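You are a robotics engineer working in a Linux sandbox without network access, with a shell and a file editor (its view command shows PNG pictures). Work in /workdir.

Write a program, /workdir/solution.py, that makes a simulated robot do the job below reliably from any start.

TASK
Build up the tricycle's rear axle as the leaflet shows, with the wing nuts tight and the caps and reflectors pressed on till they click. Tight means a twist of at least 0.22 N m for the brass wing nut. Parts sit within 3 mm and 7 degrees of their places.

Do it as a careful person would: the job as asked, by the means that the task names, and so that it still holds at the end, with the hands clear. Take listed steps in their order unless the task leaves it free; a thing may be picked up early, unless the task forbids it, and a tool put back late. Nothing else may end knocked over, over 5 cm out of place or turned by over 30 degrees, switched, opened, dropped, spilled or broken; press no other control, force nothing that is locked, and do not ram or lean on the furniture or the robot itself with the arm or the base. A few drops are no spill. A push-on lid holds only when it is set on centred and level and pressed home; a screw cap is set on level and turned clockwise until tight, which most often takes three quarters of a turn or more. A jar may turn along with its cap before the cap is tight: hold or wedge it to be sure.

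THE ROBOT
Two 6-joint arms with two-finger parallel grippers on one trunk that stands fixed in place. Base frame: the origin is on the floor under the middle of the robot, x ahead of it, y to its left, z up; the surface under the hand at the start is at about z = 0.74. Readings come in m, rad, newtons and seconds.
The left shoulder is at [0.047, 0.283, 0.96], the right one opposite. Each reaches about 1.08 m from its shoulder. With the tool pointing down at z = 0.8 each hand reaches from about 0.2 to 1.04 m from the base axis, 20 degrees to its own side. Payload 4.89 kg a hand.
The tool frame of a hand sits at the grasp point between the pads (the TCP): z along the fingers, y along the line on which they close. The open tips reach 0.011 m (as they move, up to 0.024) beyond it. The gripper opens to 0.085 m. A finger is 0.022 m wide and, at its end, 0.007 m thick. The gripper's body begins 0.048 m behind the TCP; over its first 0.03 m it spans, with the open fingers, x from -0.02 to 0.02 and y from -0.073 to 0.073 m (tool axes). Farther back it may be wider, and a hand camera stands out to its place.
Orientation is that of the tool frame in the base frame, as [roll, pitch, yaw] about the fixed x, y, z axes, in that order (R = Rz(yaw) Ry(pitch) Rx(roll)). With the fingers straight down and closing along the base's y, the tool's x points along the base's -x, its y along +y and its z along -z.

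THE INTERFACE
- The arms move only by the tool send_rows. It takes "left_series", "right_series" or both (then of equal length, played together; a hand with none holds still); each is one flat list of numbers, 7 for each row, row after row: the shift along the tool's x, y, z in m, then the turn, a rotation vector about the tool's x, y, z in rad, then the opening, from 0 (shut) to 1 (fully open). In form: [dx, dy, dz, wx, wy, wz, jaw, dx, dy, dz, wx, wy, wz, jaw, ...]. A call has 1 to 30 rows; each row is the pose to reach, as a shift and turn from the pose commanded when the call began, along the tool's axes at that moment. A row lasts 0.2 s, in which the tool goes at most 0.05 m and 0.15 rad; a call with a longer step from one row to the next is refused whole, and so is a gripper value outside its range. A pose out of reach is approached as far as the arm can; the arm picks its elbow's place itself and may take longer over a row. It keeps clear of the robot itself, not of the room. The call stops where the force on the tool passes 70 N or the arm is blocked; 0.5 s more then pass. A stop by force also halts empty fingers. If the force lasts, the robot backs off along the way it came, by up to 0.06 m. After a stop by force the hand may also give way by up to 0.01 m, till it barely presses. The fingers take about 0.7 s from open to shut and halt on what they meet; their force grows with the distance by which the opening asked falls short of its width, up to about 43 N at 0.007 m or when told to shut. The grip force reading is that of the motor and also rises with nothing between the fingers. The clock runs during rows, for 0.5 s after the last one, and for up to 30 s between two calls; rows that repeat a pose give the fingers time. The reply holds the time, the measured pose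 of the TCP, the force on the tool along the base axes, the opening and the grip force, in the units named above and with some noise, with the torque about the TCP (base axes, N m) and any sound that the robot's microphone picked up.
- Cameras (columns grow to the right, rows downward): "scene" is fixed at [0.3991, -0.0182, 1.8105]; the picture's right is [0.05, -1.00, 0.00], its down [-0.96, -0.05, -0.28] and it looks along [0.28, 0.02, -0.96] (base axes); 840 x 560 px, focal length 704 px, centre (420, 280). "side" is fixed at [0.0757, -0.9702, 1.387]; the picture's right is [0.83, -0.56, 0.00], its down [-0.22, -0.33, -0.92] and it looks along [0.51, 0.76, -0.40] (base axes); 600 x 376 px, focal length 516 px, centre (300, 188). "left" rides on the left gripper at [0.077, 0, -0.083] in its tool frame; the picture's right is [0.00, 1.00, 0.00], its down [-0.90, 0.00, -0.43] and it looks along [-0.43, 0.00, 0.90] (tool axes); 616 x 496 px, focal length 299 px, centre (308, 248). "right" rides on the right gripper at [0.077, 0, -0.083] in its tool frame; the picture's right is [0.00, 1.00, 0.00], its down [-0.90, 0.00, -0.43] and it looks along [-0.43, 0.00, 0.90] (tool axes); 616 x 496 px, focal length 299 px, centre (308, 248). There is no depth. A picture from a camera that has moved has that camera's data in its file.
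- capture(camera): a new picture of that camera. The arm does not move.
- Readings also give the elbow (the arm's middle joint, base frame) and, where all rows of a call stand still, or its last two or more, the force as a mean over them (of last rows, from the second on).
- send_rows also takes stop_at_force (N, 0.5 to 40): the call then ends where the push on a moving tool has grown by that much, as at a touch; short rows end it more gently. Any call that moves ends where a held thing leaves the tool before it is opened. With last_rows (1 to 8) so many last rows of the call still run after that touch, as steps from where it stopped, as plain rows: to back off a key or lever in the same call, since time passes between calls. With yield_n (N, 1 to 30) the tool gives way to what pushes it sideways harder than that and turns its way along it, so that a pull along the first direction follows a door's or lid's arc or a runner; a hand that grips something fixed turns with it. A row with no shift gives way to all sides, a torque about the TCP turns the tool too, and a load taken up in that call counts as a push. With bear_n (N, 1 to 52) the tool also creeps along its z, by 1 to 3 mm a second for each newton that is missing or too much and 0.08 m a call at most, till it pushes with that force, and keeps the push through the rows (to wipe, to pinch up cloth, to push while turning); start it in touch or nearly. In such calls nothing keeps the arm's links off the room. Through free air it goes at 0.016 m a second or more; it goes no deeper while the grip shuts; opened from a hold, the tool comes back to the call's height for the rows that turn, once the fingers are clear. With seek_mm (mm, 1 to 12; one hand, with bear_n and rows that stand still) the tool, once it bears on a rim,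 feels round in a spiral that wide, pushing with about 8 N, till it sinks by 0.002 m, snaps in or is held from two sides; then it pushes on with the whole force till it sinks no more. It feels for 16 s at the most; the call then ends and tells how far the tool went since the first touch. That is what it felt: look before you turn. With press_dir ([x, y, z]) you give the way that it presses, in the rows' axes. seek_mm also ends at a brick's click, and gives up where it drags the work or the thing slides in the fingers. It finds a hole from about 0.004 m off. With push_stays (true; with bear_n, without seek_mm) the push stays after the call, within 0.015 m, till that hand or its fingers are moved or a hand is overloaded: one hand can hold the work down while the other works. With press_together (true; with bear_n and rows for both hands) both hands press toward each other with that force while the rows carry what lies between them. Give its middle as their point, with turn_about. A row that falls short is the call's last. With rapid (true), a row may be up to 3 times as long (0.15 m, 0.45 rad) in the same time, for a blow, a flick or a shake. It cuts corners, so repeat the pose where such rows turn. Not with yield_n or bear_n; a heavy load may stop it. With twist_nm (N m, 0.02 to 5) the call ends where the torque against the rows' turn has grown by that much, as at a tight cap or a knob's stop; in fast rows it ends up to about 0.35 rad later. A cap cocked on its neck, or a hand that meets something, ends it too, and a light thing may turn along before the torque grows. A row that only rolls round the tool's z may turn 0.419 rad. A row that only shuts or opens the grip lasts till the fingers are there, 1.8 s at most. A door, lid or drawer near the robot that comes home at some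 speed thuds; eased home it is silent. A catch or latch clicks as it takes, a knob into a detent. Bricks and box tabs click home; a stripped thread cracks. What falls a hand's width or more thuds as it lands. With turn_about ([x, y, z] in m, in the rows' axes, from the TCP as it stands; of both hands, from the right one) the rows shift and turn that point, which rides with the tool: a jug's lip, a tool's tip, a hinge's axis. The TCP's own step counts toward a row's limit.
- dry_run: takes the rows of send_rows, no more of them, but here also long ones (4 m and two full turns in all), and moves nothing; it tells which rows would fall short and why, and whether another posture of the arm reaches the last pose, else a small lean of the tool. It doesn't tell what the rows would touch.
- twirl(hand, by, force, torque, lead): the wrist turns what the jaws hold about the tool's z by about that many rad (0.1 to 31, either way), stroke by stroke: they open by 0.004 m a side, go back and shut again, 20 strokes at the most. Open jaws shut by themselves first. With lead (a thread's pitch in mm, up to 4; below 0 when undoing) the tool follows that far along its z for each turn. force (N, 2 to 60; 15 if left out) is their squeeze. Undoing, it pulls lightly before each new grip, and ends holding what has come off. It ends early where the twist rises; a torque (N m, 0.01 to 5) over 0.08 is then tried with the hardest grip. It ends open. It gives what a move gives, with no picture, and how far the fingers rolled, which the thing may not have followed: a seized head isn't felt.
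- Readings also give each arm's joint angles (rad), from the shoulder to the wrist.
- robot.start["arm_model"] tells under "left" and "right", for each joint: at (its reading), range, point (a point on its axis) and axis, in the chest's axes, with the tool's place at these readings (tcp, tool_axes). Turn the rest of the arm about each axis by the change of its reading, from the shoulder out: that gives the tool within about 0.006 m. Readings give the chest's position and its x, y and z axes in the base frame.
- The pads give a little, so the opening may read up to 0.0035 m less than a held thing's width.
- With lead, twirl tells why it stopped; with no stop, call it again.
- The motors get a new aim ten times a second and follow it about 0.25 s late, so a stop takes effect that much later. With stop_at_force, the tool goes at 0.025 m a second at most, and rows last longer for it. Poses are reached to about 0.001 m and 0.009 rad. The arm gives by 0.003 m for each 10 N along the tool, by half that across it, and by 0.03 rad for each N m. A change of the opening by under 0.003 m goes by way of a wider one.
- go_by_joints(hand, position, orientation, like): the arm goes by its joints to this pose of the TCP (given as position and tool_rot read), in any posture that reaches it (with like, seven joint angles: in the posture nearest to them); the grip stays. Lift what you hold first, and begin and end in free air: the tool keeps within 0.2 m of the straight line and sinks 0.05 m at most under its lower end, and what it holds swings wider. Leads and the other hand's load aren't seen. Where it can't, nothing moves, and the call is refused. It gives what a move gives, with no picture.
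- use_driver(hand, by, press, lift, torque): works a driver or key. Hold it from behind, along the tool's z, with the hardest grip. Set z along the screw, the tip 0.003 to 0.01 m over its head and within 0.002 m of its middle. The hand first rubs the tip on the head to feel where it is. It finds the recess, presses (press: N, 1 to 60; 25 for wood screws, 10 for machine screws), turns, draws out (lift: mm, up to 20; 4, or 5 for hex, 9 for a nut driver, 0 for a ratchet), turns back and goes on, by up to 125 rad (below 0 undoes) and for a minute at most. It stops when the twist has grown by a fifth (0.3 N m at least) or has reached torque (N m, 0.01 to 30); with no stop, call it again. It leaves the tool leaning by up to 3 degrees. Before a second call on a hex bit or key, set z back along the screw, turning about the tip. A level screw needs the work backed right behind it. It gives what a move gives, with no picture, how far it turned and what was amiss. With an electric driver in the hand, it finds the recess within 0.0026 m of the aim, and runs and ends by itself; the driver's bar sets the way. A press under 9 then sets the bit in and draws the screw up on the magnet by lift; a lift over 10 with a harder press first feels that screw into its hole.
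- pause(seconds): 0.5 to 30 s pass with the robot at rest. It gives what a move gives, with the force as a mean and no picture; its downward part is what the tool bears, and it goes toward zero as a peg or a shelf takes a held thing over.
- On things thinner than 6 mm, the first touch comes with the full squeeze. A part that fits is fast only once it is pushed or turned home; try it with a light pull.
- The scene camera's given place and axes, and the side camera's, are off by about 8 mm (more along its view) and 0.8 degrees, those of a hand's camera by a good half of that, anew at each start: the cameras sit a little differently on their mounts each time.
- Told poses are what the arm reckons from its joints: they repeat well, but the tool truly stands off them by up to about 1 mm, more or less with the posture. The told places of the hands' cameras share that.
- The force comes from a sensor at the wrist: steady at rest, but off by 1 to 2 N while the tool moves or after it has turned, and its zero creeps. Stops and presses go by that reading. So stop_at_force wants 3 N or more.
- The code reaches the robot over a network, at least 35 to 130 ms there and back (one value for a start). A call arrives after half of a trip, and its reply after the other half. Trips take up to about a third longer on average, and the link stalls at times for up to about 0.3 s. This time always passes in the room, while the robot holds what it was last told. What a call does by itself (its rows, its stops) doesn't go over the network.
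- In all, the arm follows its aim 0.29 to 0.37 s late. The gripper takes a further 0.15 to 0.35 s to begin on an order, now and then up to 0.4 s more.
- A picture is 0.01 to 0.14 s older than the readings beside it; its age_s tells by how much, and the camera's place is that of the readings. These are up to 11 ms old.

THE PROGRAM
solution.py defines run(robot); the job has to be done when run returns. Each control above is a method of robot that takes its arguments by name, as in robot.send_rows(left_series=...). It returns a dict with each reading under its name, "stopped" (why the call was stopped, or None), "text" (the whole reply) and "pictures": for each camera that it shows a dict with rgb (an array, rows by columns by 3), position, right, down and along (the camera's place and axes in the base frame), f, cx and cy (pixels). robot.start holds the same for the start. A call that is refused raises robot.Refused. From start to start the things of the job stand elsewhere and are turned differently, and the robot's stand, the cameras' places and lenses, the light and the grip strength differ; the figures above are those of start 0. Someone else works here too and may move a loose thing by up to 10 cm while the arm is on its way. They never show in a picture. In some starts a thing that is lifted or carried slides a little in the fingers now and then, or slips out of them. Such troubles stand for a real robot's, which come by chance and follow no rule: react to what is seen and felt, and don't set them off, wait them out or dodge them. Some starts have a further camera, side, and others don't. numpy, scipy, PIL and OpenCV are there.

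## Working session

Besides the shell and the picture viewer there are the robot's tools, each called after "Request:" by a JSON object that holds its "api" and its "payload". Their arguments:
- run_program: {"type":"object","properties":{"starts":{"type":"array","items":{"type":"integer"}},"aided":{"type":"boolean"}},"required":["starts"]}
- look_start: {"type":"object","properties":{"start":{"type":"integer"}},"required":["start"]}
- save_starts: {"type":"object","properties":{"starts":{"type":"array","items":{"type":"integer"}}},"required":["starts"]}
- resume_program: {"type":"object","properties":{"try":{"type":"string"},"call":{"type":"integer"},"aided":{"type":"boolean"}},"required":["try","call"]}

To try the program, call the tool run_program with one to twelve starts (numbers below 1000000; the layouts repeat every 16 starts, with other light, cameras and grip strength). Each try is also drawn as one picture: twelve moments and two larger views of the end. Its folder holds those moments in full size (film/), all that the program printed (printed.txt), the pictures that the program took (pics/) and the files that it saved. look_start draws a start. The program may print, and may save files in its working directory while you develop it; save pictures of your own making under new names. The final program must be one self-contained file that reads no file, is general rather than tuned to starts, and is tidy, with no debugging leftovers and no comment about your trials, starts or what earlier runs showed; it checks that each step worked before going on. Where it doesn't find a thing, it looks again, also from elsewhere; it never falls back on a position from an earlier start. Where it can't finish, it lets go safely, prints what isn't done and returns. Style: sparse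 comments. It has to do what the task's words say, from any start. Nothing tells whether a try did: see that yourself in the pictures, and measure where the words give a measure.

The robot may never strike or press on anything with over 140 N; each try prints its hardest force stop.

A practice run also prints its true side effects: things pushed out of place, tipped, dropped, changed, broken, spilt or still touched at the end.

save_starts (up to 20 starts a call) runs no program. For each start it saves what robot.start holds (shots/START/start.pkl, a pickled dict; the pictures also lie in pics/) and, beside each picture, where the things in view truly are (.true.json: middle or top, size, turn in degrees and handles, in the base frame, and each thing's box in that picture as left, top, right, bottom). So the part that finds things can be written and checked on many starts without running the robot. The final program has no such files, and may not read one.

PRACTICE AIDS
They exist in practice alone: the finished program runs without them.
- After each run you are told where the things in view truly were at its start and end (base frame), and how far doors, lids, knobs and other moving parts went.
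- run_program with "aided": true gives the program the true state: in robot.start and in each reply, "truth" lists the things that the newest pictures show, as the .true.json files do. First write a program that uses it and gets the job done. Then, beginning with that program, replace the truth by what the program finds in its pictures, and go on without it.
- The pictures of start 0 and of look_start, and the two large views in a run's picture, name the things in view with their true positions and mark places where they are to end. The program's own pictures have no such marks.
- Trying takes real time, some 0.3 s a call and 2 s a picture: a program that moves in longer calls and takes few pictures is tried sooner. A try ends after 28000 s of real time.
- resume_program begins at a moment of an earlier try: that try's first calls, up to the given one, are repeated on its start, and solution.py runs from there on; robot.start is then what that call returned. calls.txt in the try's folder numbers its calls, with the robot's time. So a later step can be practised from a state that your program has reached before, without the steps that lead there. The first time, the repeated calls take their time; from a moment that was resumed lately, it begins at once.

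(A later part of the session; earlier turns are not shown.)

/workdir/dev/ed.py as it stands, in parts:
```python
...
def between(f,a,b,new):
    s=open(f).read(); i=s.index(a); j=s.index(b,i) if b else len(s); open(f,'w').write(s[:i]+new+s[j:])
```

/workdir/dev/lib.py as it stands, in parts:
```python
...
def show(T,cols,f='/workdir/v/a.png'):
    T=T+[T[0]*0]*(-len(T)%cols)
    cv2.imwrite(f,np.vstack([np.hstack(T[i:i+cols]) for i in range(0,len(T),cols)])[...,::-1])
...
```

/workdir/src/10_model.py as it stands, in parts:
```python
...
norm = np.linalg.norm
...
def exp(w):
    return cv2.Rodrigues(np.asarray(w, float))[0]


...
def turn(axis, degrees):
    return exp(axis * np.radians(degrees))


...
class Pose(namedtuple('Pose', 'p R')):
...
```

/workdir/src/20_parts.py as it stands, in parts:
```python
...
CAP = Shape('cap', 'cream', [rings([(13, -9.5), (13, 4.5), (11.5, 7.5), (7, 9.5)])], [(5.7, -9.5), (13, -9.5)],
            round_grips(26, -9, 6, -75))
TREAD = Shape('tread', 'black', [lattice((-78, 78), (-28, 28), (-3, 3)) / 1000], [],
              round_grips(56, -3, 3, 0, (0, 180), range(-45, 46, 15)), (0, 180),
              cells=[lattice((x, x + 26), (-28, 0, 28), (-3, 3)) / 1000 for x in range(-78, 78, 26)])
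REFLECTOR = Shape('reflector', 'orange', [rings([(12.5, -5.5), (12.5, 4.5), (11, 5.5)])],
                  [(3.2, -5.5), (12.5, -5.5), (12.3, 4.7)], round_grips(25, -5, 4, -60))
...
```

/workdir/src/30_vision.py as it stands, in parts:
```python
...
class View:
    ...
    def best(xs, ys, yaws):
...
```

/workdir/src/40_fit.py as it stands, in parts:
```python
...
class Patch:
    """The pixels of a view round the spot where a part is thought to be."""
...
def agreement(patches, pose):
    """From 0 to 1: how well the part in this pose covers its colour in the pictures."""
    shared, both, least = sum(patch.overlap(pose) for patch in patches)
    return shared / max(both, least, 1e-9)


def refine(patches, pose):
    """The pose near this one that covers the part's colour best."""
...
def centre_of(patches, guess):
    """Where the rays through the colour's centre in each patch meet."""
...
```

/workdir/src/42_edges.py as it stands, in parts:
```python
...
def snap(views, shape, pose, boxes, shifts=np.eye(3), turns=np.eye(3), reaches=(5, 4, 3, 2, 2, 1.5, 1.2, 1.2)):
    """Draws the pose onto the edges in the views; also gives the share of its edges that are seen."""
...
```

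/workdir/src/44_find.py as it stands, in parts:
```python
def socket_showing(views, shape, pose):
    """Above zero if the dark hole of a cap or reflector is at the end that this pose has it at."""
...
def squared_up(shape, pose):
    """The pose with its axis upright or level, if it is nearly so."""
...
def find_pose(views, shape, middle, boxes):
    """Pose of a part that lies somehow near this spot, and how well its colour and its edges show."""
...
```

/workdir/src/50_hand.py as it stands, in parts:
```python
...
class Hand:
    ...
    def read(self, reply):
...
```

```bash
cd /workdir && cat src/70_job.py dev/rec.py dev/lib.py dev/ed.py dev/f1.py
```

```text
# ---------------------------------------------------------------- the job

BENCH_SPOTS = lattice((-30, 35), (-252, 252), (0,)) / 1000
TREAD_SPOT = mm(-8, 0, 124)
TIGHT = 0.42


class Job:
    def __init__(self, robot):
        self.robot, self.parts, self.hands, self.held = robot, leaflet(), [], None

    def obstacles(self, without=None):
        return FIXTURES + [b for part in self.parts if part.pose and part not in (without, self.held)
                           for b in part.shape.boxes(part.pose)]

    def use(self, hand):
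        for other in self.hands:
            if other is not hand:
                other.park()
        return hand

    def run(self):
        frame, _ = find_bench([View(self.robot.start['pictures'][name]) for name in ('scene', 'left', 'right')])
        self.hands = [Hand(self.robot, name, side, frame, self.obstacles) for name, side in (('left', 1), ('right', -1))]
        self.hands[0].calibrate()
        self.use(self.hands[1]).calibrate()
        first_wheel = next(part for part in self.parts if part.shape is WHEEL)
        for part in self.parts:
            if part is first_wheel:
                self.free_nuts()
            self.mount(part)
        for hand in self.hands:
            hand.park()

    # -- finding loose parts

    def masked(self, view, part):
        """The view with the known things marked, so that they are not taken for this part."""
        brass, grey = [], GREY_BODIES + [lattice(*DECK.T)] * (part.shape is WHEEL)
        for other in self.parts:
            if other.pose and other is not part:
                (brass if other.shape.colour in ('brass', 'orange') else grey).extend(map(other.pose, other.shape.pieces))
        view.no_brass, view.no_grey = view.mask(brass), view.mask(grey)
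        return view

    def inspect(self, part, spot):
        boxes, views, ways = self.obstacles(), [], []
        choices = [(hand, hand.viewpoints(spot, 0.15 + 1.3 * part.shape.radius, boxes)) for hand in self.hands]
        hand, options = max(choices, key=lambda choice: len(choice[1]) + 100 * choice[0].side * spot[1])
        self.use(hand)
        for _ in range(min(3, len(options))):
            pose, way, _ = min(options, key=lambda option: option[2] + 12 * norm(log(hand.pose.R.T @ option[0].R))
                               + 150 * sum(np.exp(-angle(option[1], other) / 20) for other in ways))
            hand.travel(pose, OPEN)
            ways.append(way)
            views.append(self.look(hand, part))
        pose, agrees = find_pose(views, part.shape, spot, boxes)
        note('inspect', part.name, spot * 1e3, pose.p * 1e3, angle(pose.z, Z), agrees)
        sunk = distance(pose(part.shape.points), boxes).min()
        if agrees > 0.75 and abs(sunk) < 0.005:
            part.pose = pose.shifted(-Z * sunk)

    def find(self, part):
        last, part.pose = part.pose, None
        areas = [mm(x, y, 10) for x, y in ((-110, -200), (-90, -400), (140, -300), (-160, 0), (20, -170),
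                                           (-110, 200), (20, 170), (120, 300), (100, -500))]
        for area in ([last.p * [1, 1, 0] + 0.01 * Z] if last else []) + areas:
            hand = self.use(self.hands[int(area[1] < 0.05)])
            options = hand.viewpoints(area, 0.3, self.obstacles())
            hand.travel(min(options, key=lambda option: option[2] + 12 * norm(log(hand.pose.R.T @ option[0].R)))[0], OPEN)
            spots = likely_spots([self.look(hand, part)], part.shape, self.obstacles())
            note('spots', *[f'{a:.2f} {p * 1e3}' for a, p in spots[:4]])
            for score, spot in spots[:3]:
                if score > 0.3:
                    self.inspect(part, spot)
                    if part.pose:
                        return
        raise GiveUp(f'the {part.name} is nowhere to be seen')

    def free_nuts(self):
        """Moves a wing nut that would be out of reach behind the wheels."""
        built = [b + [[-0.008], [0.008]] for part in self.parts if part.home.z[1] for b in part.shape.boxes(part.home)]
        nuts = [part for part in self.parts if part.shape is NUT]
        for nut in nuts:
            self.find(nut)
        for nut in sorted(nuts, key=lambda nut: nut.pose.p[0]):
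            for _ in range(4):
                later = plan_fit(self.hands, nut, nut.pose, self.obstacles(nut) + built)
                if later and later.cost < 4.5 or norm(BENCH_SPOTS - nut.pose.p, axis=1).min() < 0.03:
                    break
                plan = plan_regrip(self.hands, nut, self.obstacles(nut), BENCH_SPOTS)
                if not plan:
                    note('cannot free', nut.name)
                    break
                try:
                    self.set_down(nut, self.pick(nut, plan))
                except Retry as trouble:
                    print(f'{nut.name}: {trouble}')
                    self.recover(nut)
                    self.find(nut)

    # -- handling

    def mount(self, part):
        for _ in range(7):
            try:
                boxes = self.obstacles(part)
                plan = plan_fit(self.hands, part, part.pose, boxes)
                if plan:
                    self.fit(part, self.pick(part, plan))
                    part.done = True
                    return
                plan = plan_regrip(self.hands, part, boxes, np.vstack([BENCH_SPOTS, TREAD_SPOT]))
                if not plan:
                    raise GiveUp(f'the {part.name} lies where the fingers cannot get at it')
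                self.set_down(part, self.pick(part, plan))
            except Retry as trouble:
                print(f'{part.name}: {trouble}')
                self.recover(part)
                self.find(part)
        raise GiveUp(f'the {part.name} does not go on')

    def recover(self, part):
        self.held = None
        for hand in self.hands:
            if hand.load is not None:
                hand.load = None
                note('recover', hand.gap, hand.stopped, hand.heard)
                hand.look()
                if hand.gap > 0.002:
                    raise GiveUp('still holding')
                hand.set_opening(0.03)
                hand.move(hand.within_reach(hand.aim.shifted(LIFT * Z)))
                hand.look()

    def sight(self, hand, part, pose, shifts=(X, Y), turns=()):
        """Where a new picture shows the part near this pose, and how well."""
        patches = [Patch(self.look(hand, part), part.shape, pose(part.shape.middle), self.obstacles(part))]
        seen, _ = refine(patches, pose, shifts, turns)
        agrees = agreement(patches, seen)
        note('sight', part.name, (seen.p - pose.p) * 1e3, np.degrees(log(seen.R @ pose.R.T)), round(agrees, 2))
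        return seen, agrees

    def pick(self, part, plan):
        note('plan', part.name, plan)
        hand, start = self.use(plan.hand), plan.start
        goal = start @ plan.grip
        hand.travel(goal.shifted(-STAND_OFF * goal.z), plan.width + SLACK)
        seen, agrees = self.sight(hand, part, start, turns=Z)
        if part.pose is not part.store:
            if agrees < 0.6 or norm(seen.p - start.p) > 0.004:
                raise Retry('it is not where it was')
            start = seen
            goal = start @ plan.grip
            hand.move(hand.within_reach(goal.shifted(-0.8 * STAND_OFF * goal.z)))
        if hand.push(goal.p - hand.aim.p, 0.003, 5):
            hand.shift(-0.001 * goal.z)
            if norm(hand.aim.p - goal.p) > 0.0035:
                hand.shift(-STAND_OFF * goal.z)
                raise Retry('a finger has met something')
        hand.set_opening(0)
        note('gripped', (hand.pose.p - goal.p) * 1e3, hand.gap, hand.force)
        if not -0.004 < hand.gap - plan.width < 0.002:
            self.let_go(hand, plan)
            raise Retry('the fingers have missed it')
        in_hand = ~hand.pose @ start
        grip = ~Pose(in_hand.p * [1, 0, 1], plan.grip.R.T)
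        self.held, hand.load, hand.held_gap = part, (~grip)(np.vstack(part.shape.cells)), hand.gap
        hand.move(hand.within_reach(hand.aim.shifted(LIFT * Z)), 0.005)
        return plan._replace(grip=grip)

    def let_go(self, hand, plan):
        self.held = hand.load = None
        hand.set_opening(max(plan.width, hand.gap) + SLACK)
        hand.move(hand.within_reach(hand.aim.shifted(-STAND_OFF * hand.aim.z)), 0.01)

    def set_down(self, part, plan):
        hand = plan.hand
        hand.travel((plan.end @ plan.grip).shifted(0.018 * Z))
        hand.push(-0.021 * Z, 0.0015, 4)
        part.pose = hand.pose @ ~plan.grip
        note('set down', part.pose.p * 1e3, bool(hand.stopped))
        part.pose = Pose(np.r_[part.pose.p[:2], plan.end.p[2]], plan.end.R)
        self.let_go(hand, plan)
        seen, agrees = self.sight(hand, part, part.pose, turns=Z)
        if agrees < 0.75:
            raise Retry('it has not stayed as it was set down')
        part.pose = seen

    def fit(self, part, plan):
        hand, out = plan.hand, part.home.z

        def short(pose=None):
            return ((pose or hand.pose).p - goal.p) @ out

        goal = plan.end @ plan.grip
        hand.travel(goal.shifted(out * (part.run + 0.014)))
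        self.sight(hand, part, hand.pose @ ~plan.grip, shifts=hand.pose.z, turns=hand.pose.R[:, 1])
        hand.move(goal.shifted(out * (part.run + 0.005)))
        hand.heard = ''
        if hand.push(-out * 0.01, 0.001, 4) and part.shape not in (NUT, REFLECTOR):
            note('rim', (hand.pose.p - goal.p) * 1e3)
            hand.press(-out, 8, seek_mm=4)
            note('sought', (hand.pose.p - goal.p) * 1e3)
        if part.shape is NUT:
            self.start_thread(part, plan)
        elif part.shape is not REFLECTOR:
            for force in (5, 7, 7):
                if short() > 0.0015:
                    hand.push(-out * (short() + 0.003), 0.004, force)
                    note('slid', short() * 1e3, hand.force, hand.stopped)
        note('pushed', (hand.pose.p - goal.p) * 1e3, hand.force, hand.heard)
        if part.shape in (CAP, REFLECTOR):
            hand.press(-out, 15 if part.shape is CAP else 30)
            note('pressed', (hand.pose.p - goal.p) * 1e3, hand.force, hand.heard)
        if part.shape is not NUT and abs(short()) > 0.003:
            raise GiveUp(f'the {part.name} does not go home')
        part.pose = plan.end
        self.let_go(hand, plan)
        if part.shape is NUT:
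            self.tighten(hand, part)
        self.sight(hand, part, part.pose)

    def start_thread(self, part, plan):
        hand = plan.hand
        nut = hand.aim @ ~plan.grip
        note('on stud', (hand.pose @ ~plan.grip).p * 1e3)
        hand.press(-Z, 5, [nut.spun(-a) @ plan.grip for a in np.linspace(0, FIRST_TURN, 25)[1:]])
        note('turned', (hand.pose @ ~plan.grip).p * 1e3, hand.force)
        caught = hand.push(0.004 * Z, 0.0005, 3)
        note('pull', caught, (hand.pose @ ~plan.grip).p * 1e3)
        if not caught:
            raise GiveUp(f'the {part.name} does not catch the thread')

    def tighten(self, hand, part):
        """The half-open fingers drive the wings like a fork, half a turn at a stroke."""
        wide, fork, lag = 0.052, 0.021, 36
        wings = np.degrees(np.arctan2(part.pose.R[1, 0], part.pose.R[0, 0]))
        above = part.home.p + 0.031 * Z

        def at(yaw):
            return Pose(above, tool(yaw, 0))

        def stroke(start, end, step):
            return [at(yaw) for yaw in np.linspace(start, end, int(abs(end - start) / step) + 2)[1:]]

        def first(yaw):
            return min((yaw, yaw + 180), key=lambda a: abs(hand.roll(at(a - 110))))

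        start = first(wings)
        hand.travel(at(start).shifted(0.03 * Z), wide)
        hand.move(at(start), 0.01)
        for k in range(18):
            hand.set_opening(fork)
            hand.play(stroke(start, start - 180 - lag, 20 if k < 8 else 8), twist_nm=0.08)
            if hand.stopped:
                note('stroke', k, hand.torque * 100, hand.force, hand.gap, (hand.pose.p - above) * 1e3, hand.stopped)
                break
            poses = [hand.aim] + stroke(start - 180 - lag, start, 23)
            hand.play(poses, [wide] * len(poses))
        twists = [0]
        while min(twists[-2:]) < TIGHT and len(twists) < 25:
            hand.play([hand.aim.spun(4 if twists[-1] < TIGHT else 1)])
            twists.append(hand.torque[2])
        note('tight', np.array(twists) * 100, hand.heard)
        part.pose = Pose(part.home.p, turn(Z, lag) @ hand.pose.R @ DOWN)
        hand.set_opening(wide)
        note('opened', hand.torque * 100)
        hand.move(hand.within_reach(hand.aim.shifted(STAND_OFF * Z)), 0.01)


def run(robot):
    job = Job(robot)
    try:
        job.run()
    except (GiveUp, Retry, robot.Refused) as trouble:
        print(f'Stopped: {trouble}.')
    undone = [part.name for part in job.parts if not part.done]
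    print(f"Not done: {', '.join(undone)}." if undone else 'The rear axle is built up.')

import pickle, time, json, inspect, sys
np.set_printoptions(precision=1, suppress=True, linewidth=200)
_look, _shots, _jobs, _log = Hand.look, [], [], open('log.txt', 'w')
def _say(pl):
    a, b = pl.start @ pl.grip, pl.end @ pl.grip
    return f"{pl.cost:.1f} {pl.hand.name} w{pl.width*1e3:.0f} off {(~pl.grip).p*1e3} tilt {angle(a.z,-Z):.0f}>{angle(b.z,-Z):.0f} turn {np.degrees(norm(log(a.R.T@b.R))):.0f} to {pl.end.p*1e3}"
def note(*a):
    t = max([h.reply['t'] for h in _jobs[0].hands] + [0])
    _log.write(f'{t:6.1f} ' + ' '.join(_say(x) if isinstance(x, Plan) else f'{x:.4g}' if isinstance(x, (float, np.floating)) else str(x)[:200] for x in a) + '\n'); _log.flush()
_print = print
def print(*a):
    _print(*a); note('PRINT', *a)
_init = Job.__init__
def _job_init(self, robot):
    _init(self, robot); _jobs.append(self)
    cap = robot.capture
    class R:
        def __getattr__(s, k): return getattr(robot, k)
        def capture(s, **kw):
            r = cap(**kw); self.truth = r.get('truth'); return r
    self.robot = R()
Job.__init__ = _job_init
def _saving_look(self, *a, **k):
    v = _look(self, *a, **k)
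    f = sys._getframe(1); who = []; part = pose = None
    while f and len(who) < 4:
        who.append(f.f_code.co_name)
        if part is None: part = f.f_locals.get('part')
        if pose is None and f.f_code.co_name == 'sight': pose = tuple(f.f_locals['pose'])
        f = f.f_back
    job = _jobs[0]
    _shots.append(dict(n=len(_shots), hand=self.name, who=who, part=job.parts.index(part) if part in job.parts else None, expect=pose, p=self.pose.p, R=self.pose.R, gap=self.gap, frame=self.frame, seat=self.seat, gain=self.gain,
                       poses=[q.pose and tuple(q.pose) for q in job.parts], truth=job.truth, t=self.reply['t'], tag=''))
    pickle.dump(_shots, open('shots.pkl', 'wb'))
    return v
Hand.look = _saving_look
_cal = Hand.calibrate
def _calibrate(self):
    r = _cal(self); note('frame', self.name, self.frame * 1e3, self.seat * 1e3); return r
Hand.calibrate = _calibrate
_play = Hand.play
def _traced_play(self, *a, **k):
    try:
        return _play(self, *a, **k)
    finally:
        _trace.write(f"{self.reply['t']:6.1f} {self.name} {sys._getframe(1).f_code.co_name}<{sys._getframe(2).f_code.co_name} {self.pose.p*1e3} F{self.force} T{self.torque*100} gap {self.gap*1e3:.1f} {' '.join(l for l in self.reply['text'].split(chr(10)) if l.startswith('heard'))} {self.stopped or ''}\n"); _trace.flush()
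_trace = open('trace.txt', 'w')
Hand.play = _traced_play
import glob, pickle, json, time, sys, os
for _f in sorted(glob.glob('/workdir/src/*.py')): exec(compile(open(_f).read(), _f, 'exec'))
np.set_printoptions(precision=2, suppress=True, linewidth=170)
def trueO(s):
    for t in json.load(open(f'/workdir/shots/{s%16}/pics/000_scene.true.json'))['things']:
        if 'reflector' in t['name']: return np.array([t['centre'][0]+.158,t['centre'][1]+.27,.74])
def show(T,cols,f='/workdir/v/a.png'):
    T=T+[T[0]*0]*(-len(T)%cols)
    cv2.imwrite(f,np.vstack([np.hstack(T[i:i+cols]) for i in range(0,len(T),cols)])[...,::-1])
def load_run(d):
    shots = pickle.load(open(d + '/shots.pkl', 'rb'))
    files = [f for f in sorted(glob.glob(d + '/pics/*.png')) if not os.path.basename(f).startswith('000') and ('left' in f or 'right' in f)]
    assert len(files) == len(shots), (len(files), len(shots))
    for s, f in zip(shots, files): s['file'] = f
    return shots
def picture(f):
    j = json.load(open(f[:-4] + '.json')); j['rgb'] = cv2.imread(f)[..., ::-1]
    return j
def view_of(s, frame=None, seat=None):
    return View(picture(s['file']), s['frame'] if frame is None else frame, s['seat'] if seat is None else seat, s['gain'])
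SECOND = [(-204,-14),(-30,-228),(-15,-420),(-130,-150),(-59,-130),(-78,-166),(-40,-267),(175,-259),(-12,-180),(-185,-427),(-215,-380),(-197,-451),(26,-430),(-76,-185),(-94,-146),(-41,-220)]
FIRST = [(21,-188),(19,-155),(178,-261),(-81,-145),(-214,-304),(54,-209),(-97,-214),(-178,-434),(-70,-428),(-151,-231),(154,-280),(18,-425),(-111,-442),(-48,-126),(-63,-198),(-143,-327)]
def crop(im,uv,r,out=200,interp=cv2.INTER_LINEAR):
    s=out/(2*r); return cv2.warpAffine(np.ascontiguousarray(im),np.array([[s,0,-(uv[0]-r)*s],[0,s,-(uv[1]-r)*s]]),(out,out),flags=interp)
_view_of=view_of
def view_of(s,frame=None,seat=None):
    v=_view_of(s,frame,seat); P=Pose(s['p'],s['R'])
    if frame is not None:
        P=~Pose(frame[:3],exp(Z*frame[3]))@Pose(s['frame'][:3],exp(Z*s['frame'][3]))@P
    v.no_finger=v.mask([f for pts in (PAD,np.vstack([PAD[PAD[:,2]<-0.012],KNUCKLE])) for f in np.split(P(fingers(pts,s['gap'])),2)],.001)
    return v
def overlay(v,shape,P,out=200,mask=False,grow=1.4):
    c=P(shape.middle); uv=v.project(c); r=grow*shape.radius*v.f/norm(c-v.o)
    im=v.raw
    if mask:
        a,b=colour_map(v,shape.colour); im=np.dstack([a,a,1-b])*255
    t=crop(im.astype(np.uint8),uv,r,out)
    for piece in shape.pieces:
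        h=cv2.convexHull((((v.project(P(piece))-uv+r)*out/(2*r))*16).astype(np.int32)); cv2.polylines(t,[h],True,(0,255,255) if not mask else (255,0,0),1,cv2.LINE_AA,4)
    return t
class Fake:
    def __init__(s,k): s.start=pickle.load(open(f'/workdir/shots/{k%16}/start.pkl','rb'))
def fake_hands(k,obst,O=None):
    r=Fake(k); return [Hand(r,n,s,np.r_[trueO(k) if O is None else O,0],obst) for n,s in (('left',1),('right',-1))]
def say(pl):
    if not pl: return 'NONE'
    a,b=pl.start@pl.grip,pl.end@pl.grip
    return f"{pl.cost:.1f} {pl.hand.name} w{pl.width*1e3:.0f} slant {np.degrees(np.arctan2(-pl.grip.R[2,0],-pl.grip.R[2,2])):.0f} off {(~pl.grip).p*1e3} z {a.z} {b.z if angle(a.z,b.z)>1 else ''} turn {np.degrees(norm(log(a.R.T@b.R))):.0f} spare {pl.hand.spare_reach(a)*1e3:.0f} {pl.hand.spare_reach(b)*1e3:.0f}"
def near_views(S,i,n,where='store',P=leaflet(),sep=18,cone=30):
    C=[]; tgt=getattr(P[i],where)
    for s in S:
        q=s['poses'][i]
        if q is None or norm(q[0]-tgt.p)>.001 or (s['part']==i and s['who'][2]=='fit' and where=='store'): continue
        H=Pose(s['p'],s['R']); c=(~H)(tgt.p)-CAMERA
        if angle(c,np.array([-.2,0,1]))<cone: C.append((norm(c),s['n'],s,unit(H(CAMERA)-tgt.p)))
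    used=[];out=[]
    for d,_,s,w in sorted(C):
        if len(used)<n and all(angle(w,u)>sep for u in used): used.append(w); out.append(s)
    return out
KEY={'spacer':'spacer','washer':'washer','wheel':'wheel','linch pin':'pin','cap':'cap','tread':'tread','wing nut':'nut','reflector':'reflector'}
def cases(name=''):
    """(run, part index, close-up shots, true centre, true tilt, all shots)"""
    P=leaflet(); out=[]
    for d in sorted(glob.glob('/workdir/runs/016_*')):
        k=int(d[-2:]); S=load_run(d); O=trueO(k)
        for i in sorted({s['part'] for s in S if s['who'][0]=='run' and s['part'] is not None}):
            if name not in P[i].shape.name: continue
            C=[s for s in S if s['who'][0]=='run' and s['part']==i]
            c=[(np.array(t['centre'])-O,t['tilt']) for s in C for t in s['truth'] if KEY[P[i].shape.name] in t['name']]
            c=[x for x in c if x[0][2]>-.01 and not any(j!=i and q.shape is P[i].shape and norm(q.store.p-x[0])<.013 for j,q in enumerate(P))]
            if c: out.append((k,i,C,*c[0],S))
    return out
def sub(f,a,b,n=1):
    s=open(f).read(); assert s.count(a)>=1,(f,a); open(f,'w').write(s.replace(a,b) if n==0 else s.replace(a,b,n))
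def between(f,a,b,new):
    s=open(f).read(); i=s.index(a); j=s.index(b,i) if b else len(s); open(f,'w').write(s[:i]+new+s[j:])
exec(open('/workdir/dev/lib.py').read())
T=[]; F=pickle.load(open('v/found.pkl','rb')) if os.path.exists('v/found.pkl') else {}
for name in sys.argv[1:]:
  for k,i,C,c,tilt,S in cases(name):
    J=Job(None); part=J.parts[i]
    for j,q in enumerate(C[0]['poses']): J.parts[j].pose=Pose(*q) if q else Pose(*F[k,j]) if (k,j) in F and j!=i else None
    V=[J.masked(view_of(s),part) for s in C]; t=time.time()
    pose,col,ed=find_pose(V,part.shape,c+mm(5,-4,3),J.obstacles())
    e=pose(part.shape.middle)-c
    print(k,name,f'{time.time()-t:.0f}s col {col:.2f} ed {ed:.2f} err',(e*1e3).round(1),'tilt',round(angle(pose.z,Z)),tilt,f'sock {socket_showing(V,part.shape,pose):.1f}' if name in('cap','reflector') else '')
    if norm(e)<.004: F[k,i]=tuple(pose)
    for v in V[:2]: im=overlay(v,part.shape,pose,130,grow=1.2); cv2.putText(im,str(k),(2,12),0,.4,(255,255,0)); T.append(im)
pickle.dump(F,open('v/found.pkl','wb')); show(T,12)
```

View /workdir/start0/pics/000_scene.png

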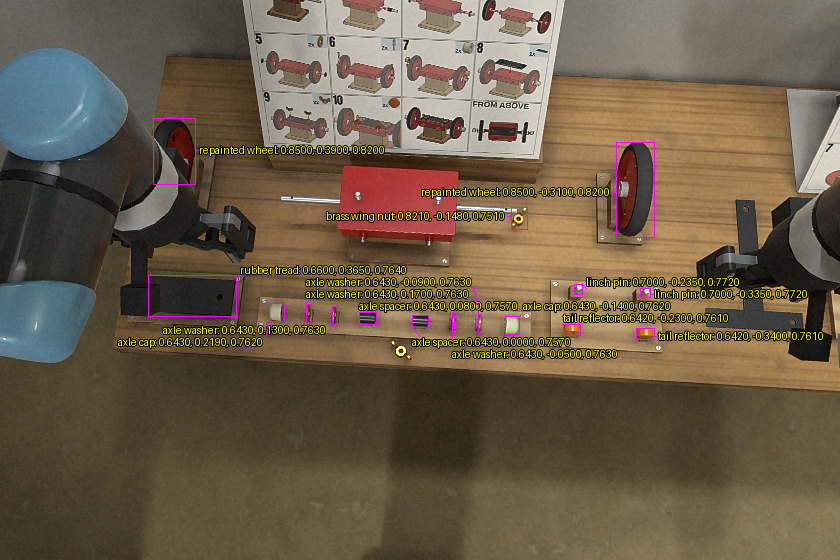

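```bash
cd /workdir && nproc && free -g && ls runs && cat runs/015_*48/log.txt | cut -c1-170 | head -120
```

```text
2
               total        used        free      shared  buff/cache   available
Mem:               3           0           3           0           0           3
Swap:              0           0           0
002_start0
003_start0
004_start0
005_start0
006_start0
007_start0
008_start0
009_start0
010_start16
010_start19
011_start16
012_start18
012_start20
012_start22
012_start23
012_start24
012_start25
012_start26
012_start27
012_start28
012_start29
012_start30
012_start31
013_start32
013_start35
014_start35
015_start48
015_start49
015_start50
015_start52
015_start54
015_start55
015_start56
015_start57
015_start58
015_start60
015_start61
015_start63
016_start64
016_start65
016_start66
016_start67
016_start68
016_start69
016_start71
016_start74
016_start75
016_start78
  15.6 frame left [800.2  39.5 740.8  -0.7] [ 2.9 -4.   0.3 -9.2 -8.6 -3.6]
  32.7 frame right [799.8  39.1 740.2  -2. ] [ -5.    6.3 -10.2   5.6   1.4  -3.7]
  32.7 plan right spacer 2.8 right w17 off [-3.   0.  21.7] tilt 0>0 turn 0 to [ -3. -97. 100.]
  37.6 sight right spacer [-1.6  0.8  0. ] [-0.  -0.   0.3] 0.79
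  42.2 gripped [-0.1  0.2  0.3] 0.0163 [0.6 0.3 0.7]
  47.6 sight right spacer [-0.  -0.   6.9] [-48.1  -0.1  -0.1] 0.87
  56.9 slid -0.01453 [ 0.1 -1.4  0.4] stopped in row 22 (right hand): the force on the tool changed by as much as was asked; the commanded pose now lies on the row's line
  56.9 pushed [ 0.2  0.  -0.9] [ 0.1 -1.4  0.4] 
  60.0 sight right spacer [-0.1  5.   0. ] [0. 0. 0.] 0.55
  60.0 plan left spacer 2.8 left w17 off [-3.   0.  21.7] tilt 0>0 turn 0 to [ -3.  97. 100.]
  69.0 sight left spacer [-1.1 -1.2  0. ] [-0.   0.   4.5] 0.79
  73.9 gripped [-0.5 -0.3  0.1] 0.0163 [1.5 0.1 0.4]
  79.2 sight left spacer [ 0.  -0.   3.3] [28.1  0.  -0.1] 0.83
  88.4 slid -0.03755 [-0.6  1.2  0.1] stopped in row 22 (left hand): the force on the tool changed by as much as was asked; the commanded pose now lies on the row's line,
  88.4 pushed [ 0.  -0.   0.2] [-0.6  1.2  0.1] 
  91.5 sight left spacer [-0.1  2.4  0. ] [0. 0. 0.] 0.63
  91.5 plan left washer 0.2 left w28 off [-0.   0.  19.1] tilt 15>15 turn 0 to [ -3.  110.5 100. ]
  94.5 sight left washer [-0.  -0.3  0. ] [-0.   0.   1.1] 0.85
  99.3 gripped [ 0.2  0.1 -0.4] 0.0272 [ 0.1 -0.4  0.2]
 104.4 sight left washer [-0.   0.1  0.5] [-2.7  0.  -0. ] 0.9
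 110.2 slid 46.5 [0.3 0.3 0.3] stopped in row 6 (left hand): the force on the tool changed by as much as was asked; the commanded pose now lies on the row's line, as far 
 113.8 slid -0.2008 [-0.3  0.8 -0.2] stopped in row 13 (left hand): the force on the tool changed by as much as was asked; the commanded pose now lies on the row's line, 
 113.8 pushed [ 0.5 -0.2 -0. ] [-0.3  0.8 -0.2] 
 117.3 sight left washer [0.1 1.2 0. ] [0. 0. 0.] 0.85
 117.3 plan right washer 0.2 right w28 off [-0.   0.  19.1] tilt 15>15 turn 0 to [  -3.  -110.5  100. ]
 124.4 sight right washer [ 0.1 -0.1  0. ] [ 0.  -0.  -1.1] 0.83
 129.0 gripped [ 0.6 -0.8 -0.7] 0.0269 [-1.2  0.1  1.1]
 135.0 sight right washer [-0.  -0.2  0.6] [5.4 0.  0. ] 0.93
 143.3 slid -0.2711 [ 0.1 -0.6  0.1] stopped in row 17 (right hand): the force on the tool changed by as much as was asked; the commanded pose now lies on the row's line,
 143.3 pushed [ 0.3  0.3 -0.3] [ 0.1 -0.6  0.1] 
 146.4 sight right washer [ 0.1 -0.2  0. ] [0. 0. 0.] 0.9
 148.7 spots 0.59 [  20. -192.   12.] 0.56 [-204.  -24.   12.]
 158.4 inspect left wing nut [  20. -192.   12.] [  20.8 -187.2   -0. ] 0 0.9035
 162.4 spots
 164.7 spots
 166.9 spots
 169.8 spots 0.61 [-204.  -12.   12.]
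 177.8 inspect right wing nut [-204.  -12.   12.] [-204.2  -14.    -0.3] 0 0.903
 177.8 plan left wing nut 1.2 right w41 off [ 8.5 -0.  27.5] tilt 23>23 turn 28 to [ -30. -252.    0.]
 190.7 sight left wing nut [-0.3 -0.4  0. ] [-0.   0.  -0.5] 0.92
 196.5 gripped [ 0.3 -0.2  0.3] 0.0413 [ 0.2 -0.1 -0.3]
 205.6 set down [ -29.5 -251.8    0. ] True
 208.7 sight left wing nut [-0.2  0.3  0. ] [ 0.   0.  -0.5] 0.93
 208.7 plan right wheel 0.0 right w22 off [ 0.  0. 75.] tilt 0>0 turn 0 to [  -3. -131.  100.]
 212.8 sight right wheel [0.1 0.4 0. ] [0.  0.  0.1] 0.95
 217.4 gripped [-0.1  0.4  0.3] 0.0221 [-0.6 -0.6  1. ]
 222.2 sight right wheel [ 0.  0. -0.] [-0.   5.6  0. ] 0.96
 230.1 slid -1.542 [ 0.  -4.4 -1.9] None
 230.1 pushed [-0.3  1.5  0.2] [ 0.  -4.4 -1.9] 
 233.6 sight right wheel [1.1 0.6 0. ] [0. 0. 0.] 0.95
 233.6 plan left wheel 0.0 left w22 off [ 0.  0. 75.] tilt 0>0 turn 0 to [ -3. 131. 100.]
 239.5 sight left wheel [0.3 0.3 0. ] [ 0.   0.  -0.2] 0.94
 244.3 gripped [-0.3 -0.3  0.2] 0.0221 [ 0.9 -0.1  0.6]
 249.0 sight left wheel [-0.  -0.  -1.3] [-0.   3.9 -0. ] 0.97
 256.9 slid -1.743 [-0.6  4.  -1.4] None
 256.9 pushed [ 0.1 -1.7  0.8] [-0.6  4.  -1.4] 
 260.4 sight left wheel [ 0.4 -0.9  0. ] [0. 0. 0.] 0.96
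 260.4 plan left washer 0.6 left w28 off [-0.   0.  19.1] tilt 15>15 turn 0 to [ -3.  151.3 100. ]
 265.8 sight left washer [-0.3 -1.   0. ] [-0.  -0.   1.7] 0.83
 270.4 gripped [0.1 0.  0.5] 0.0269 [-0.3  0.5  0.2]
 276.2 sight left washer [-0.  -0.2 -0.6] [-5. -0.  0.] 0.94
 282.2 slid -0.3333 [0.3 0.9 0.4] stopped in row 6 (left hand): the force on the tool changed by as much as was asked; the commanded pose now lies on the row's line, as f
 282.2 pushed [-0.2 -0.3  0.1] [0.3 0.9 0.4] 
 285.3 sight left washer [-0.2 -1.1  0. ] [0. 0. 0.] 0.91
 285.3 plan right washer 0.6 right w28 off [-0.   0.  19.1] tilt 15>15 turn 0 to [  -3.  -151.3  100. ]
 292.0 sight right washer [-0.2  0.2  0. ] [ 0.   0.  -1.3] 0.83
 296.9 gripped [ 0.  -0.5 -0.2] 0.0269 [0.1 0.  0.1]
 302.7 sight right washer [-0.   0.2 -0.6] [ 3.3 -0.  -0. ] 0.94
 308.8 slid -0.7012 [-0.4 -0.4 -0.3] stopped in row 6 (right hand): the force on the tool changed by as much as was asked; the commanded pose now lies on the row's line, 
 308.8 pushed [ 0.4  0.7 -0.4] [-0.4 -0.4 -0.3] 
 311.9 sight right washer [-0.   0.7  0. ] [0. 0. 0.] 0.92
 311.9 plan right linch pin 2.7 right w9 off [-0.5  0.  32.5] tilt 15>15 turn 0 to [  -3.  -158.   106.5]
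 315.6 sight right linch pin [-0.1  1.2  0. ] [ 0.   0.  27.7] 0.48
 320.3 gripped [ 0.2  0.6 -0.2] 0.0083 [0.4 0.1 0.1]
 326.2 sight right linch pin [-0.  -6.4 24. ] [-38.9   0.1  -0.1] 0.36
 332.1 slid -0.6104 [-0.8  0.4  0.5] stopped in row 5 (right hand): the force on the tool changed by as much as was asked; the commanded pose now lies on the row's line, 
 332.1 pushed [ 0.4  0.3 -0.6] [-0.8  0.4  0.5] 
 335.2 sight right linch pin [-0.6 -1.1  0. ] [0. 0. 0.] 0.72
 335.2 plan left linch pin 3.5 left w9 off [ 5.5  0.  32.5] tilt 15>15 turn 0 to [ -3.  158.  106.5]
 345.7 sight left linch pin [-1.2 -3.   0. ] [  0.    0.  -11.5] 0.52
 350.7 gripped [-0.6 -0.3  0.4] 0.0083 [ 1.  -0.3  0.2]
 357.4 sight left linch pin [0.  0.3 1.1] [-6.2  0.   0. ] 0.7
 363.3 slid -0.6074 [-0.4 -0.8  0. ] stopped in row 5 (left hand): the force on the tool changed by as much as was asked; the commanded pose now lies on the row's line, a
 363.3 pushed [-0.6 -0.2 -0.6] [-0.4 -0.8  0. ] 
 366.4 sight left linch pin [-1.3  1.3  0. ] [0. 0. 0.] 0.77
 366.4 plan left cap 0.6 left w26 off [ 1.5  0.  19.2] tilt 0>0 turn 0 to [ -3. 173. 100.]
 370.1 sight left cap [-0.5 -1.4  0. ] [0.  0.  2.8] 0.89
 374.7 gripped [-0.  -0.1  0.2] 0.0253 [0.7 0.2 0.3]
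 379.7 sight left cap [-0.  -0.   0.9] [-42.3   0.2  -0. ] 0.7
 385.1 slid 1.245 [-0.   1.  -0.4] stopped in row 3 (left hand): the force on the tool changed by as much as was asked; the commanded pose now lies on the row's line, as 
 385.1 pushed [-0.5  1.2 -0.1] [-0.   1.  -0.4] 
 388.8 pressed [-0.  -0.5 -0.2] [ 1.1  3.4 -0.1] heard: snap
 391.9 sight left cap [-0.1 -1.8  0. ] [0. 0. 0.] 0.9
 391.9 plan right cap 0.6 right w26 off [ 1.5  0.  19.2] tilt 0>0 turn 0 to [  -3. -173.  100.]
 398.6 sight right cap [-0.5  1.8  0. ] [0.  0.  1.9] 0.88
 403.4 gripped [-0.8  0.7  0.3] 0.0256 [-0.1 -0.1  0.6]
 408.4 sight right cap [0.  0.  4.2] [29.9  0.1 -0.1] 0.85
 412.4 rim [ 0.1 -9.  -0.2]
 420.7 sought [ 0.2  0.5 -0.3]
 420.7 pushed [ 0.2  0.5 -0.3] [0.7 0.2 0.5] heard: snap
 424.4 pressed [ 0.2  0.7 -0.4] [ 2.5 -2.5 -1.5] heard: snap
 427.4 sight right cap [-0.3  2.7  0. ] [0. 0. 0.] 0.85
 427.4 plan left tread 2.8 left w56 off [ 0.   0.  18.4] tilt 0>0 turn 0 to [ -3.   0. 121.]
 436.2 sight left tread [ 0.1 -0.1  0. ] [ 0.   0.  -0.1] 0.96
 441.7 gripped [1.  0.2 0.5] 0.056 [ 0.7 -0.6  0.5]
 447.8 sight left tread [ 0.  -0.  -2.5] [1.1 0.  0. ] 0.96
 451.5 rim [ 0.9  0.5 12.9]
 455.6 sought [0.6 0.9 0.2]
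 455.6 pushed [0.6 0.9 0.2] [-0.5  0.3 -0.3] 
 458.7 sight left tread [ 0.5 -0.2  0. ] [0. 0. 0.] 0.96
 458.7 plan left wing nut 3.0 right w17 off [ 0.  0. 27.] tilt 0>0 turn 0 to [ -3.  58. 124.]
 469.1 sight left wing nut [0.1 0.  0. ] [0.  0.  0.8] 0.89
 474.4 gripped [0.3 0.8 0.6] 0.0173 [-1.4 -0.   0.9]
 480.6 sight left wing nut [ 0.2 -0.4  2.4] [-1.9 -1.1  0. ] 0.79
 483.6 on stud [ -3.2  58.4 132.4]
 489.9 turned [ -2.2  57.6 130.5] [3.8 2.4 1.8]
 491.6 pull True [ -2.2  57.7 130.5]
 491.6 pushed [ 1.1 -1.   6.5] [ 4.8 -0.1 -0.6] 
 592.8 stroke 10 [-29.   -0.1  -5. ] [-0.4  1.5  1.9] 0.0208 [0.1 0.4 0.2] stopped in row 14 (right hand): the torque grew by the amount asked; the commanded pose is now 
 599.3 tight [ 0. -2. 15. 23. 31. 36. 50. 54.] 
```

```bash
cd /workdir && cat > /tmp/e.py <<'EOF'
exec(open('dev/ed.py').read())
between('src/40_fit.py','def refine(patches, pose):','def centre_of','''def refine(patches, pose, turns=np.eye(3)):
    """The pose near this one that covers the part's colour best."""
    shape, turns = patches[0].shape, np.reshape(turns, (-1, 3))
    middle = pose(shape.middle)

    def moved(v):
        R = exp(v[3:] @ turns)
        return Pose(middle + shape.radius * v[:3] + R @ (pose.p - middle), R @ pose.R)

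    def misfit(v):
        return np.concatenate([patch.misfit(moved(v), 2) for patch in patches] + [0.05 * v])

    return moved(least_squares(misfit, np.zeros(3 + len(turns)), x_scale=0.2, xtol=2e-2, ftol=3e-3, max_nfev=12).x)


''')
between('src/44_find.py','def find_pose','def likely_spots','''def find_pose(views, shape, middle, boxes):
    """Pose of a part that lies somehow near this spot, and how well its colour and its edges show."""
    def trial(pose, turns, bonus):
        pose, edges = snap(views, shape, refine(patches, pose, turns), boxes, turns=turns)
        colour = agreement(patches, pose)
        socket = socket_showing(views, shape, pose) if shape in (CAP, REFLECTOR) else 0
        return edges + colour + 0.2 * socket + bonus, pose, colour, turns

    for _ in range(3):
        middle = centre_of([Patch(view, shape, middle, boxes) for view in views], middle)
    patches, trials = [Patch(view, shape, middle, boxes) for view in views], []
    for tilt in (0, 45, 90) if shape.reversible or shape is TREAD else (0, 45, 90, 125, 180):
        turns = [turn(Z, yaw) @ turn(X, tilt) for yaw in range(0, 360, 20)]
        poses = [Pose(middle - R @ shape.middle, R) for R in turns]
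        costs = np.array([sum(norm(patch.misfit(pose, 3)) ** 2 for patch in patches) for pose in poses])
        dips = [k for k in costs.argsort() if costs[k] <= min(costs[k - 1], costs[k - len(costs) + 1])]
        for k in dips[:3 if tilt % 180 else 1]:
            trials.append(trial(poses[k], np.eye(3), 0))
            if tilt % 90 == 0:
                trials.append(trial(poses[k], Z, 0.06))
    _, pose, colour, turns = max(trials, key=lambda trial: trial[0])
    pose, edges = snap(views, shape, pose, boxes, turns=turns)
    return squared_up(shape, pose), colour, edges


''')
EOF
python /tmp/e.py && time python dev/f1.py cap reflector pin
```

```text
64 cap 3s col 0.80 ed 0.75 err [ 0.2  0.6 -0.3] tilt 0 0 sock 1.2
65 cap 1s col 0.84 ed 0.84 err [ 0.4 -0.5  0.1] tilt 180 180 sock 1.2
66 cap 1s col 0.70 ed 0.45 err [-1.9  2.4  7.3] tilt 0 90 sock 0.9
69 cap 2s col 0.89 ed 0.72 err [ 0.3  0.8 -0.4] tilt 0 0 sock 1.2
71 cap 1s col 0.84 ed 0.78 err [-0.5  0.2 -0.1] tilt 0 0 sock 1.2
74 cap 2s col 0.72 ed 0.75 err [-0.5 -0.3 -0.3] tilt 0 0 sock 0.6
75 cap 2s col 0.84 ed 0.72 err [ 0.2  0.1 -0.6] tilt 0 0 sock 1.2
78 cap 2s col 0.80 ed 0.79 err [0.7 0.4 0.2] tilt 90 90 sock 0.4
64 reflector 1s col 0.88 ed 0.84 err [-0.2  0.4  0.5] tilt 0 0 sock 0.5
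67 reflector 1s col 0.87 ed 0.86 err [-0.3  0.2  0.2] tilt 0 0 sock 0.7
69 reflector 1s col 0.79 ed 0.59 err [ 0.8  1.5 -3.6] tilt 23 0 sock 0.6
74 reflector 1s col 0.87 ed 0.84 err [-0.2 -0.2 -1. ] tilt 90 90 sock 0.8
75 reflector 1s col 0.92 ed 0.82 err [-0.7  1.  -1.3] tilt 90 90 sock 0.9
64 pin 2s col 0.65 ed 0.32 err [23.8 18.5 15.9] tilt 90 90 
65 pin 3s col 0.49 ed 0.76 err [-0.5 -0.1  0. ] tilt 0 0 
66 pin 2s col 0.73 ed 0.68 err [ 1.   0.1 -0.9] tilt 90 90 
67 pin 2s col 0.51 ed 0.77 err [ 0.5 -0.2  0.1] tilt 0 0 
69 pin 3s col 0.51 ed 0.45 err [ 0.9  0.1 18.5] tilt 180 0 
71 pin 2s col 0.86 ed 0.75 err [ 1.1  0.4 -1.9] tilt 90 90 
74 pin 2s col 0.46 ed 0.53 err [-0.1  0.1  6.6] tilt 172 0 
75 pin 3s col 0.50 ed 0.69 err [ 0.3  0.7 -0.4] tilt 0 0 
78 pin 3s col 0.54 ed 0.26 err [ -4.8 -14.5  31.6] tilt 0 90 
real	0m45.079s
user	1m16.234s
sys	0m0.179s
```

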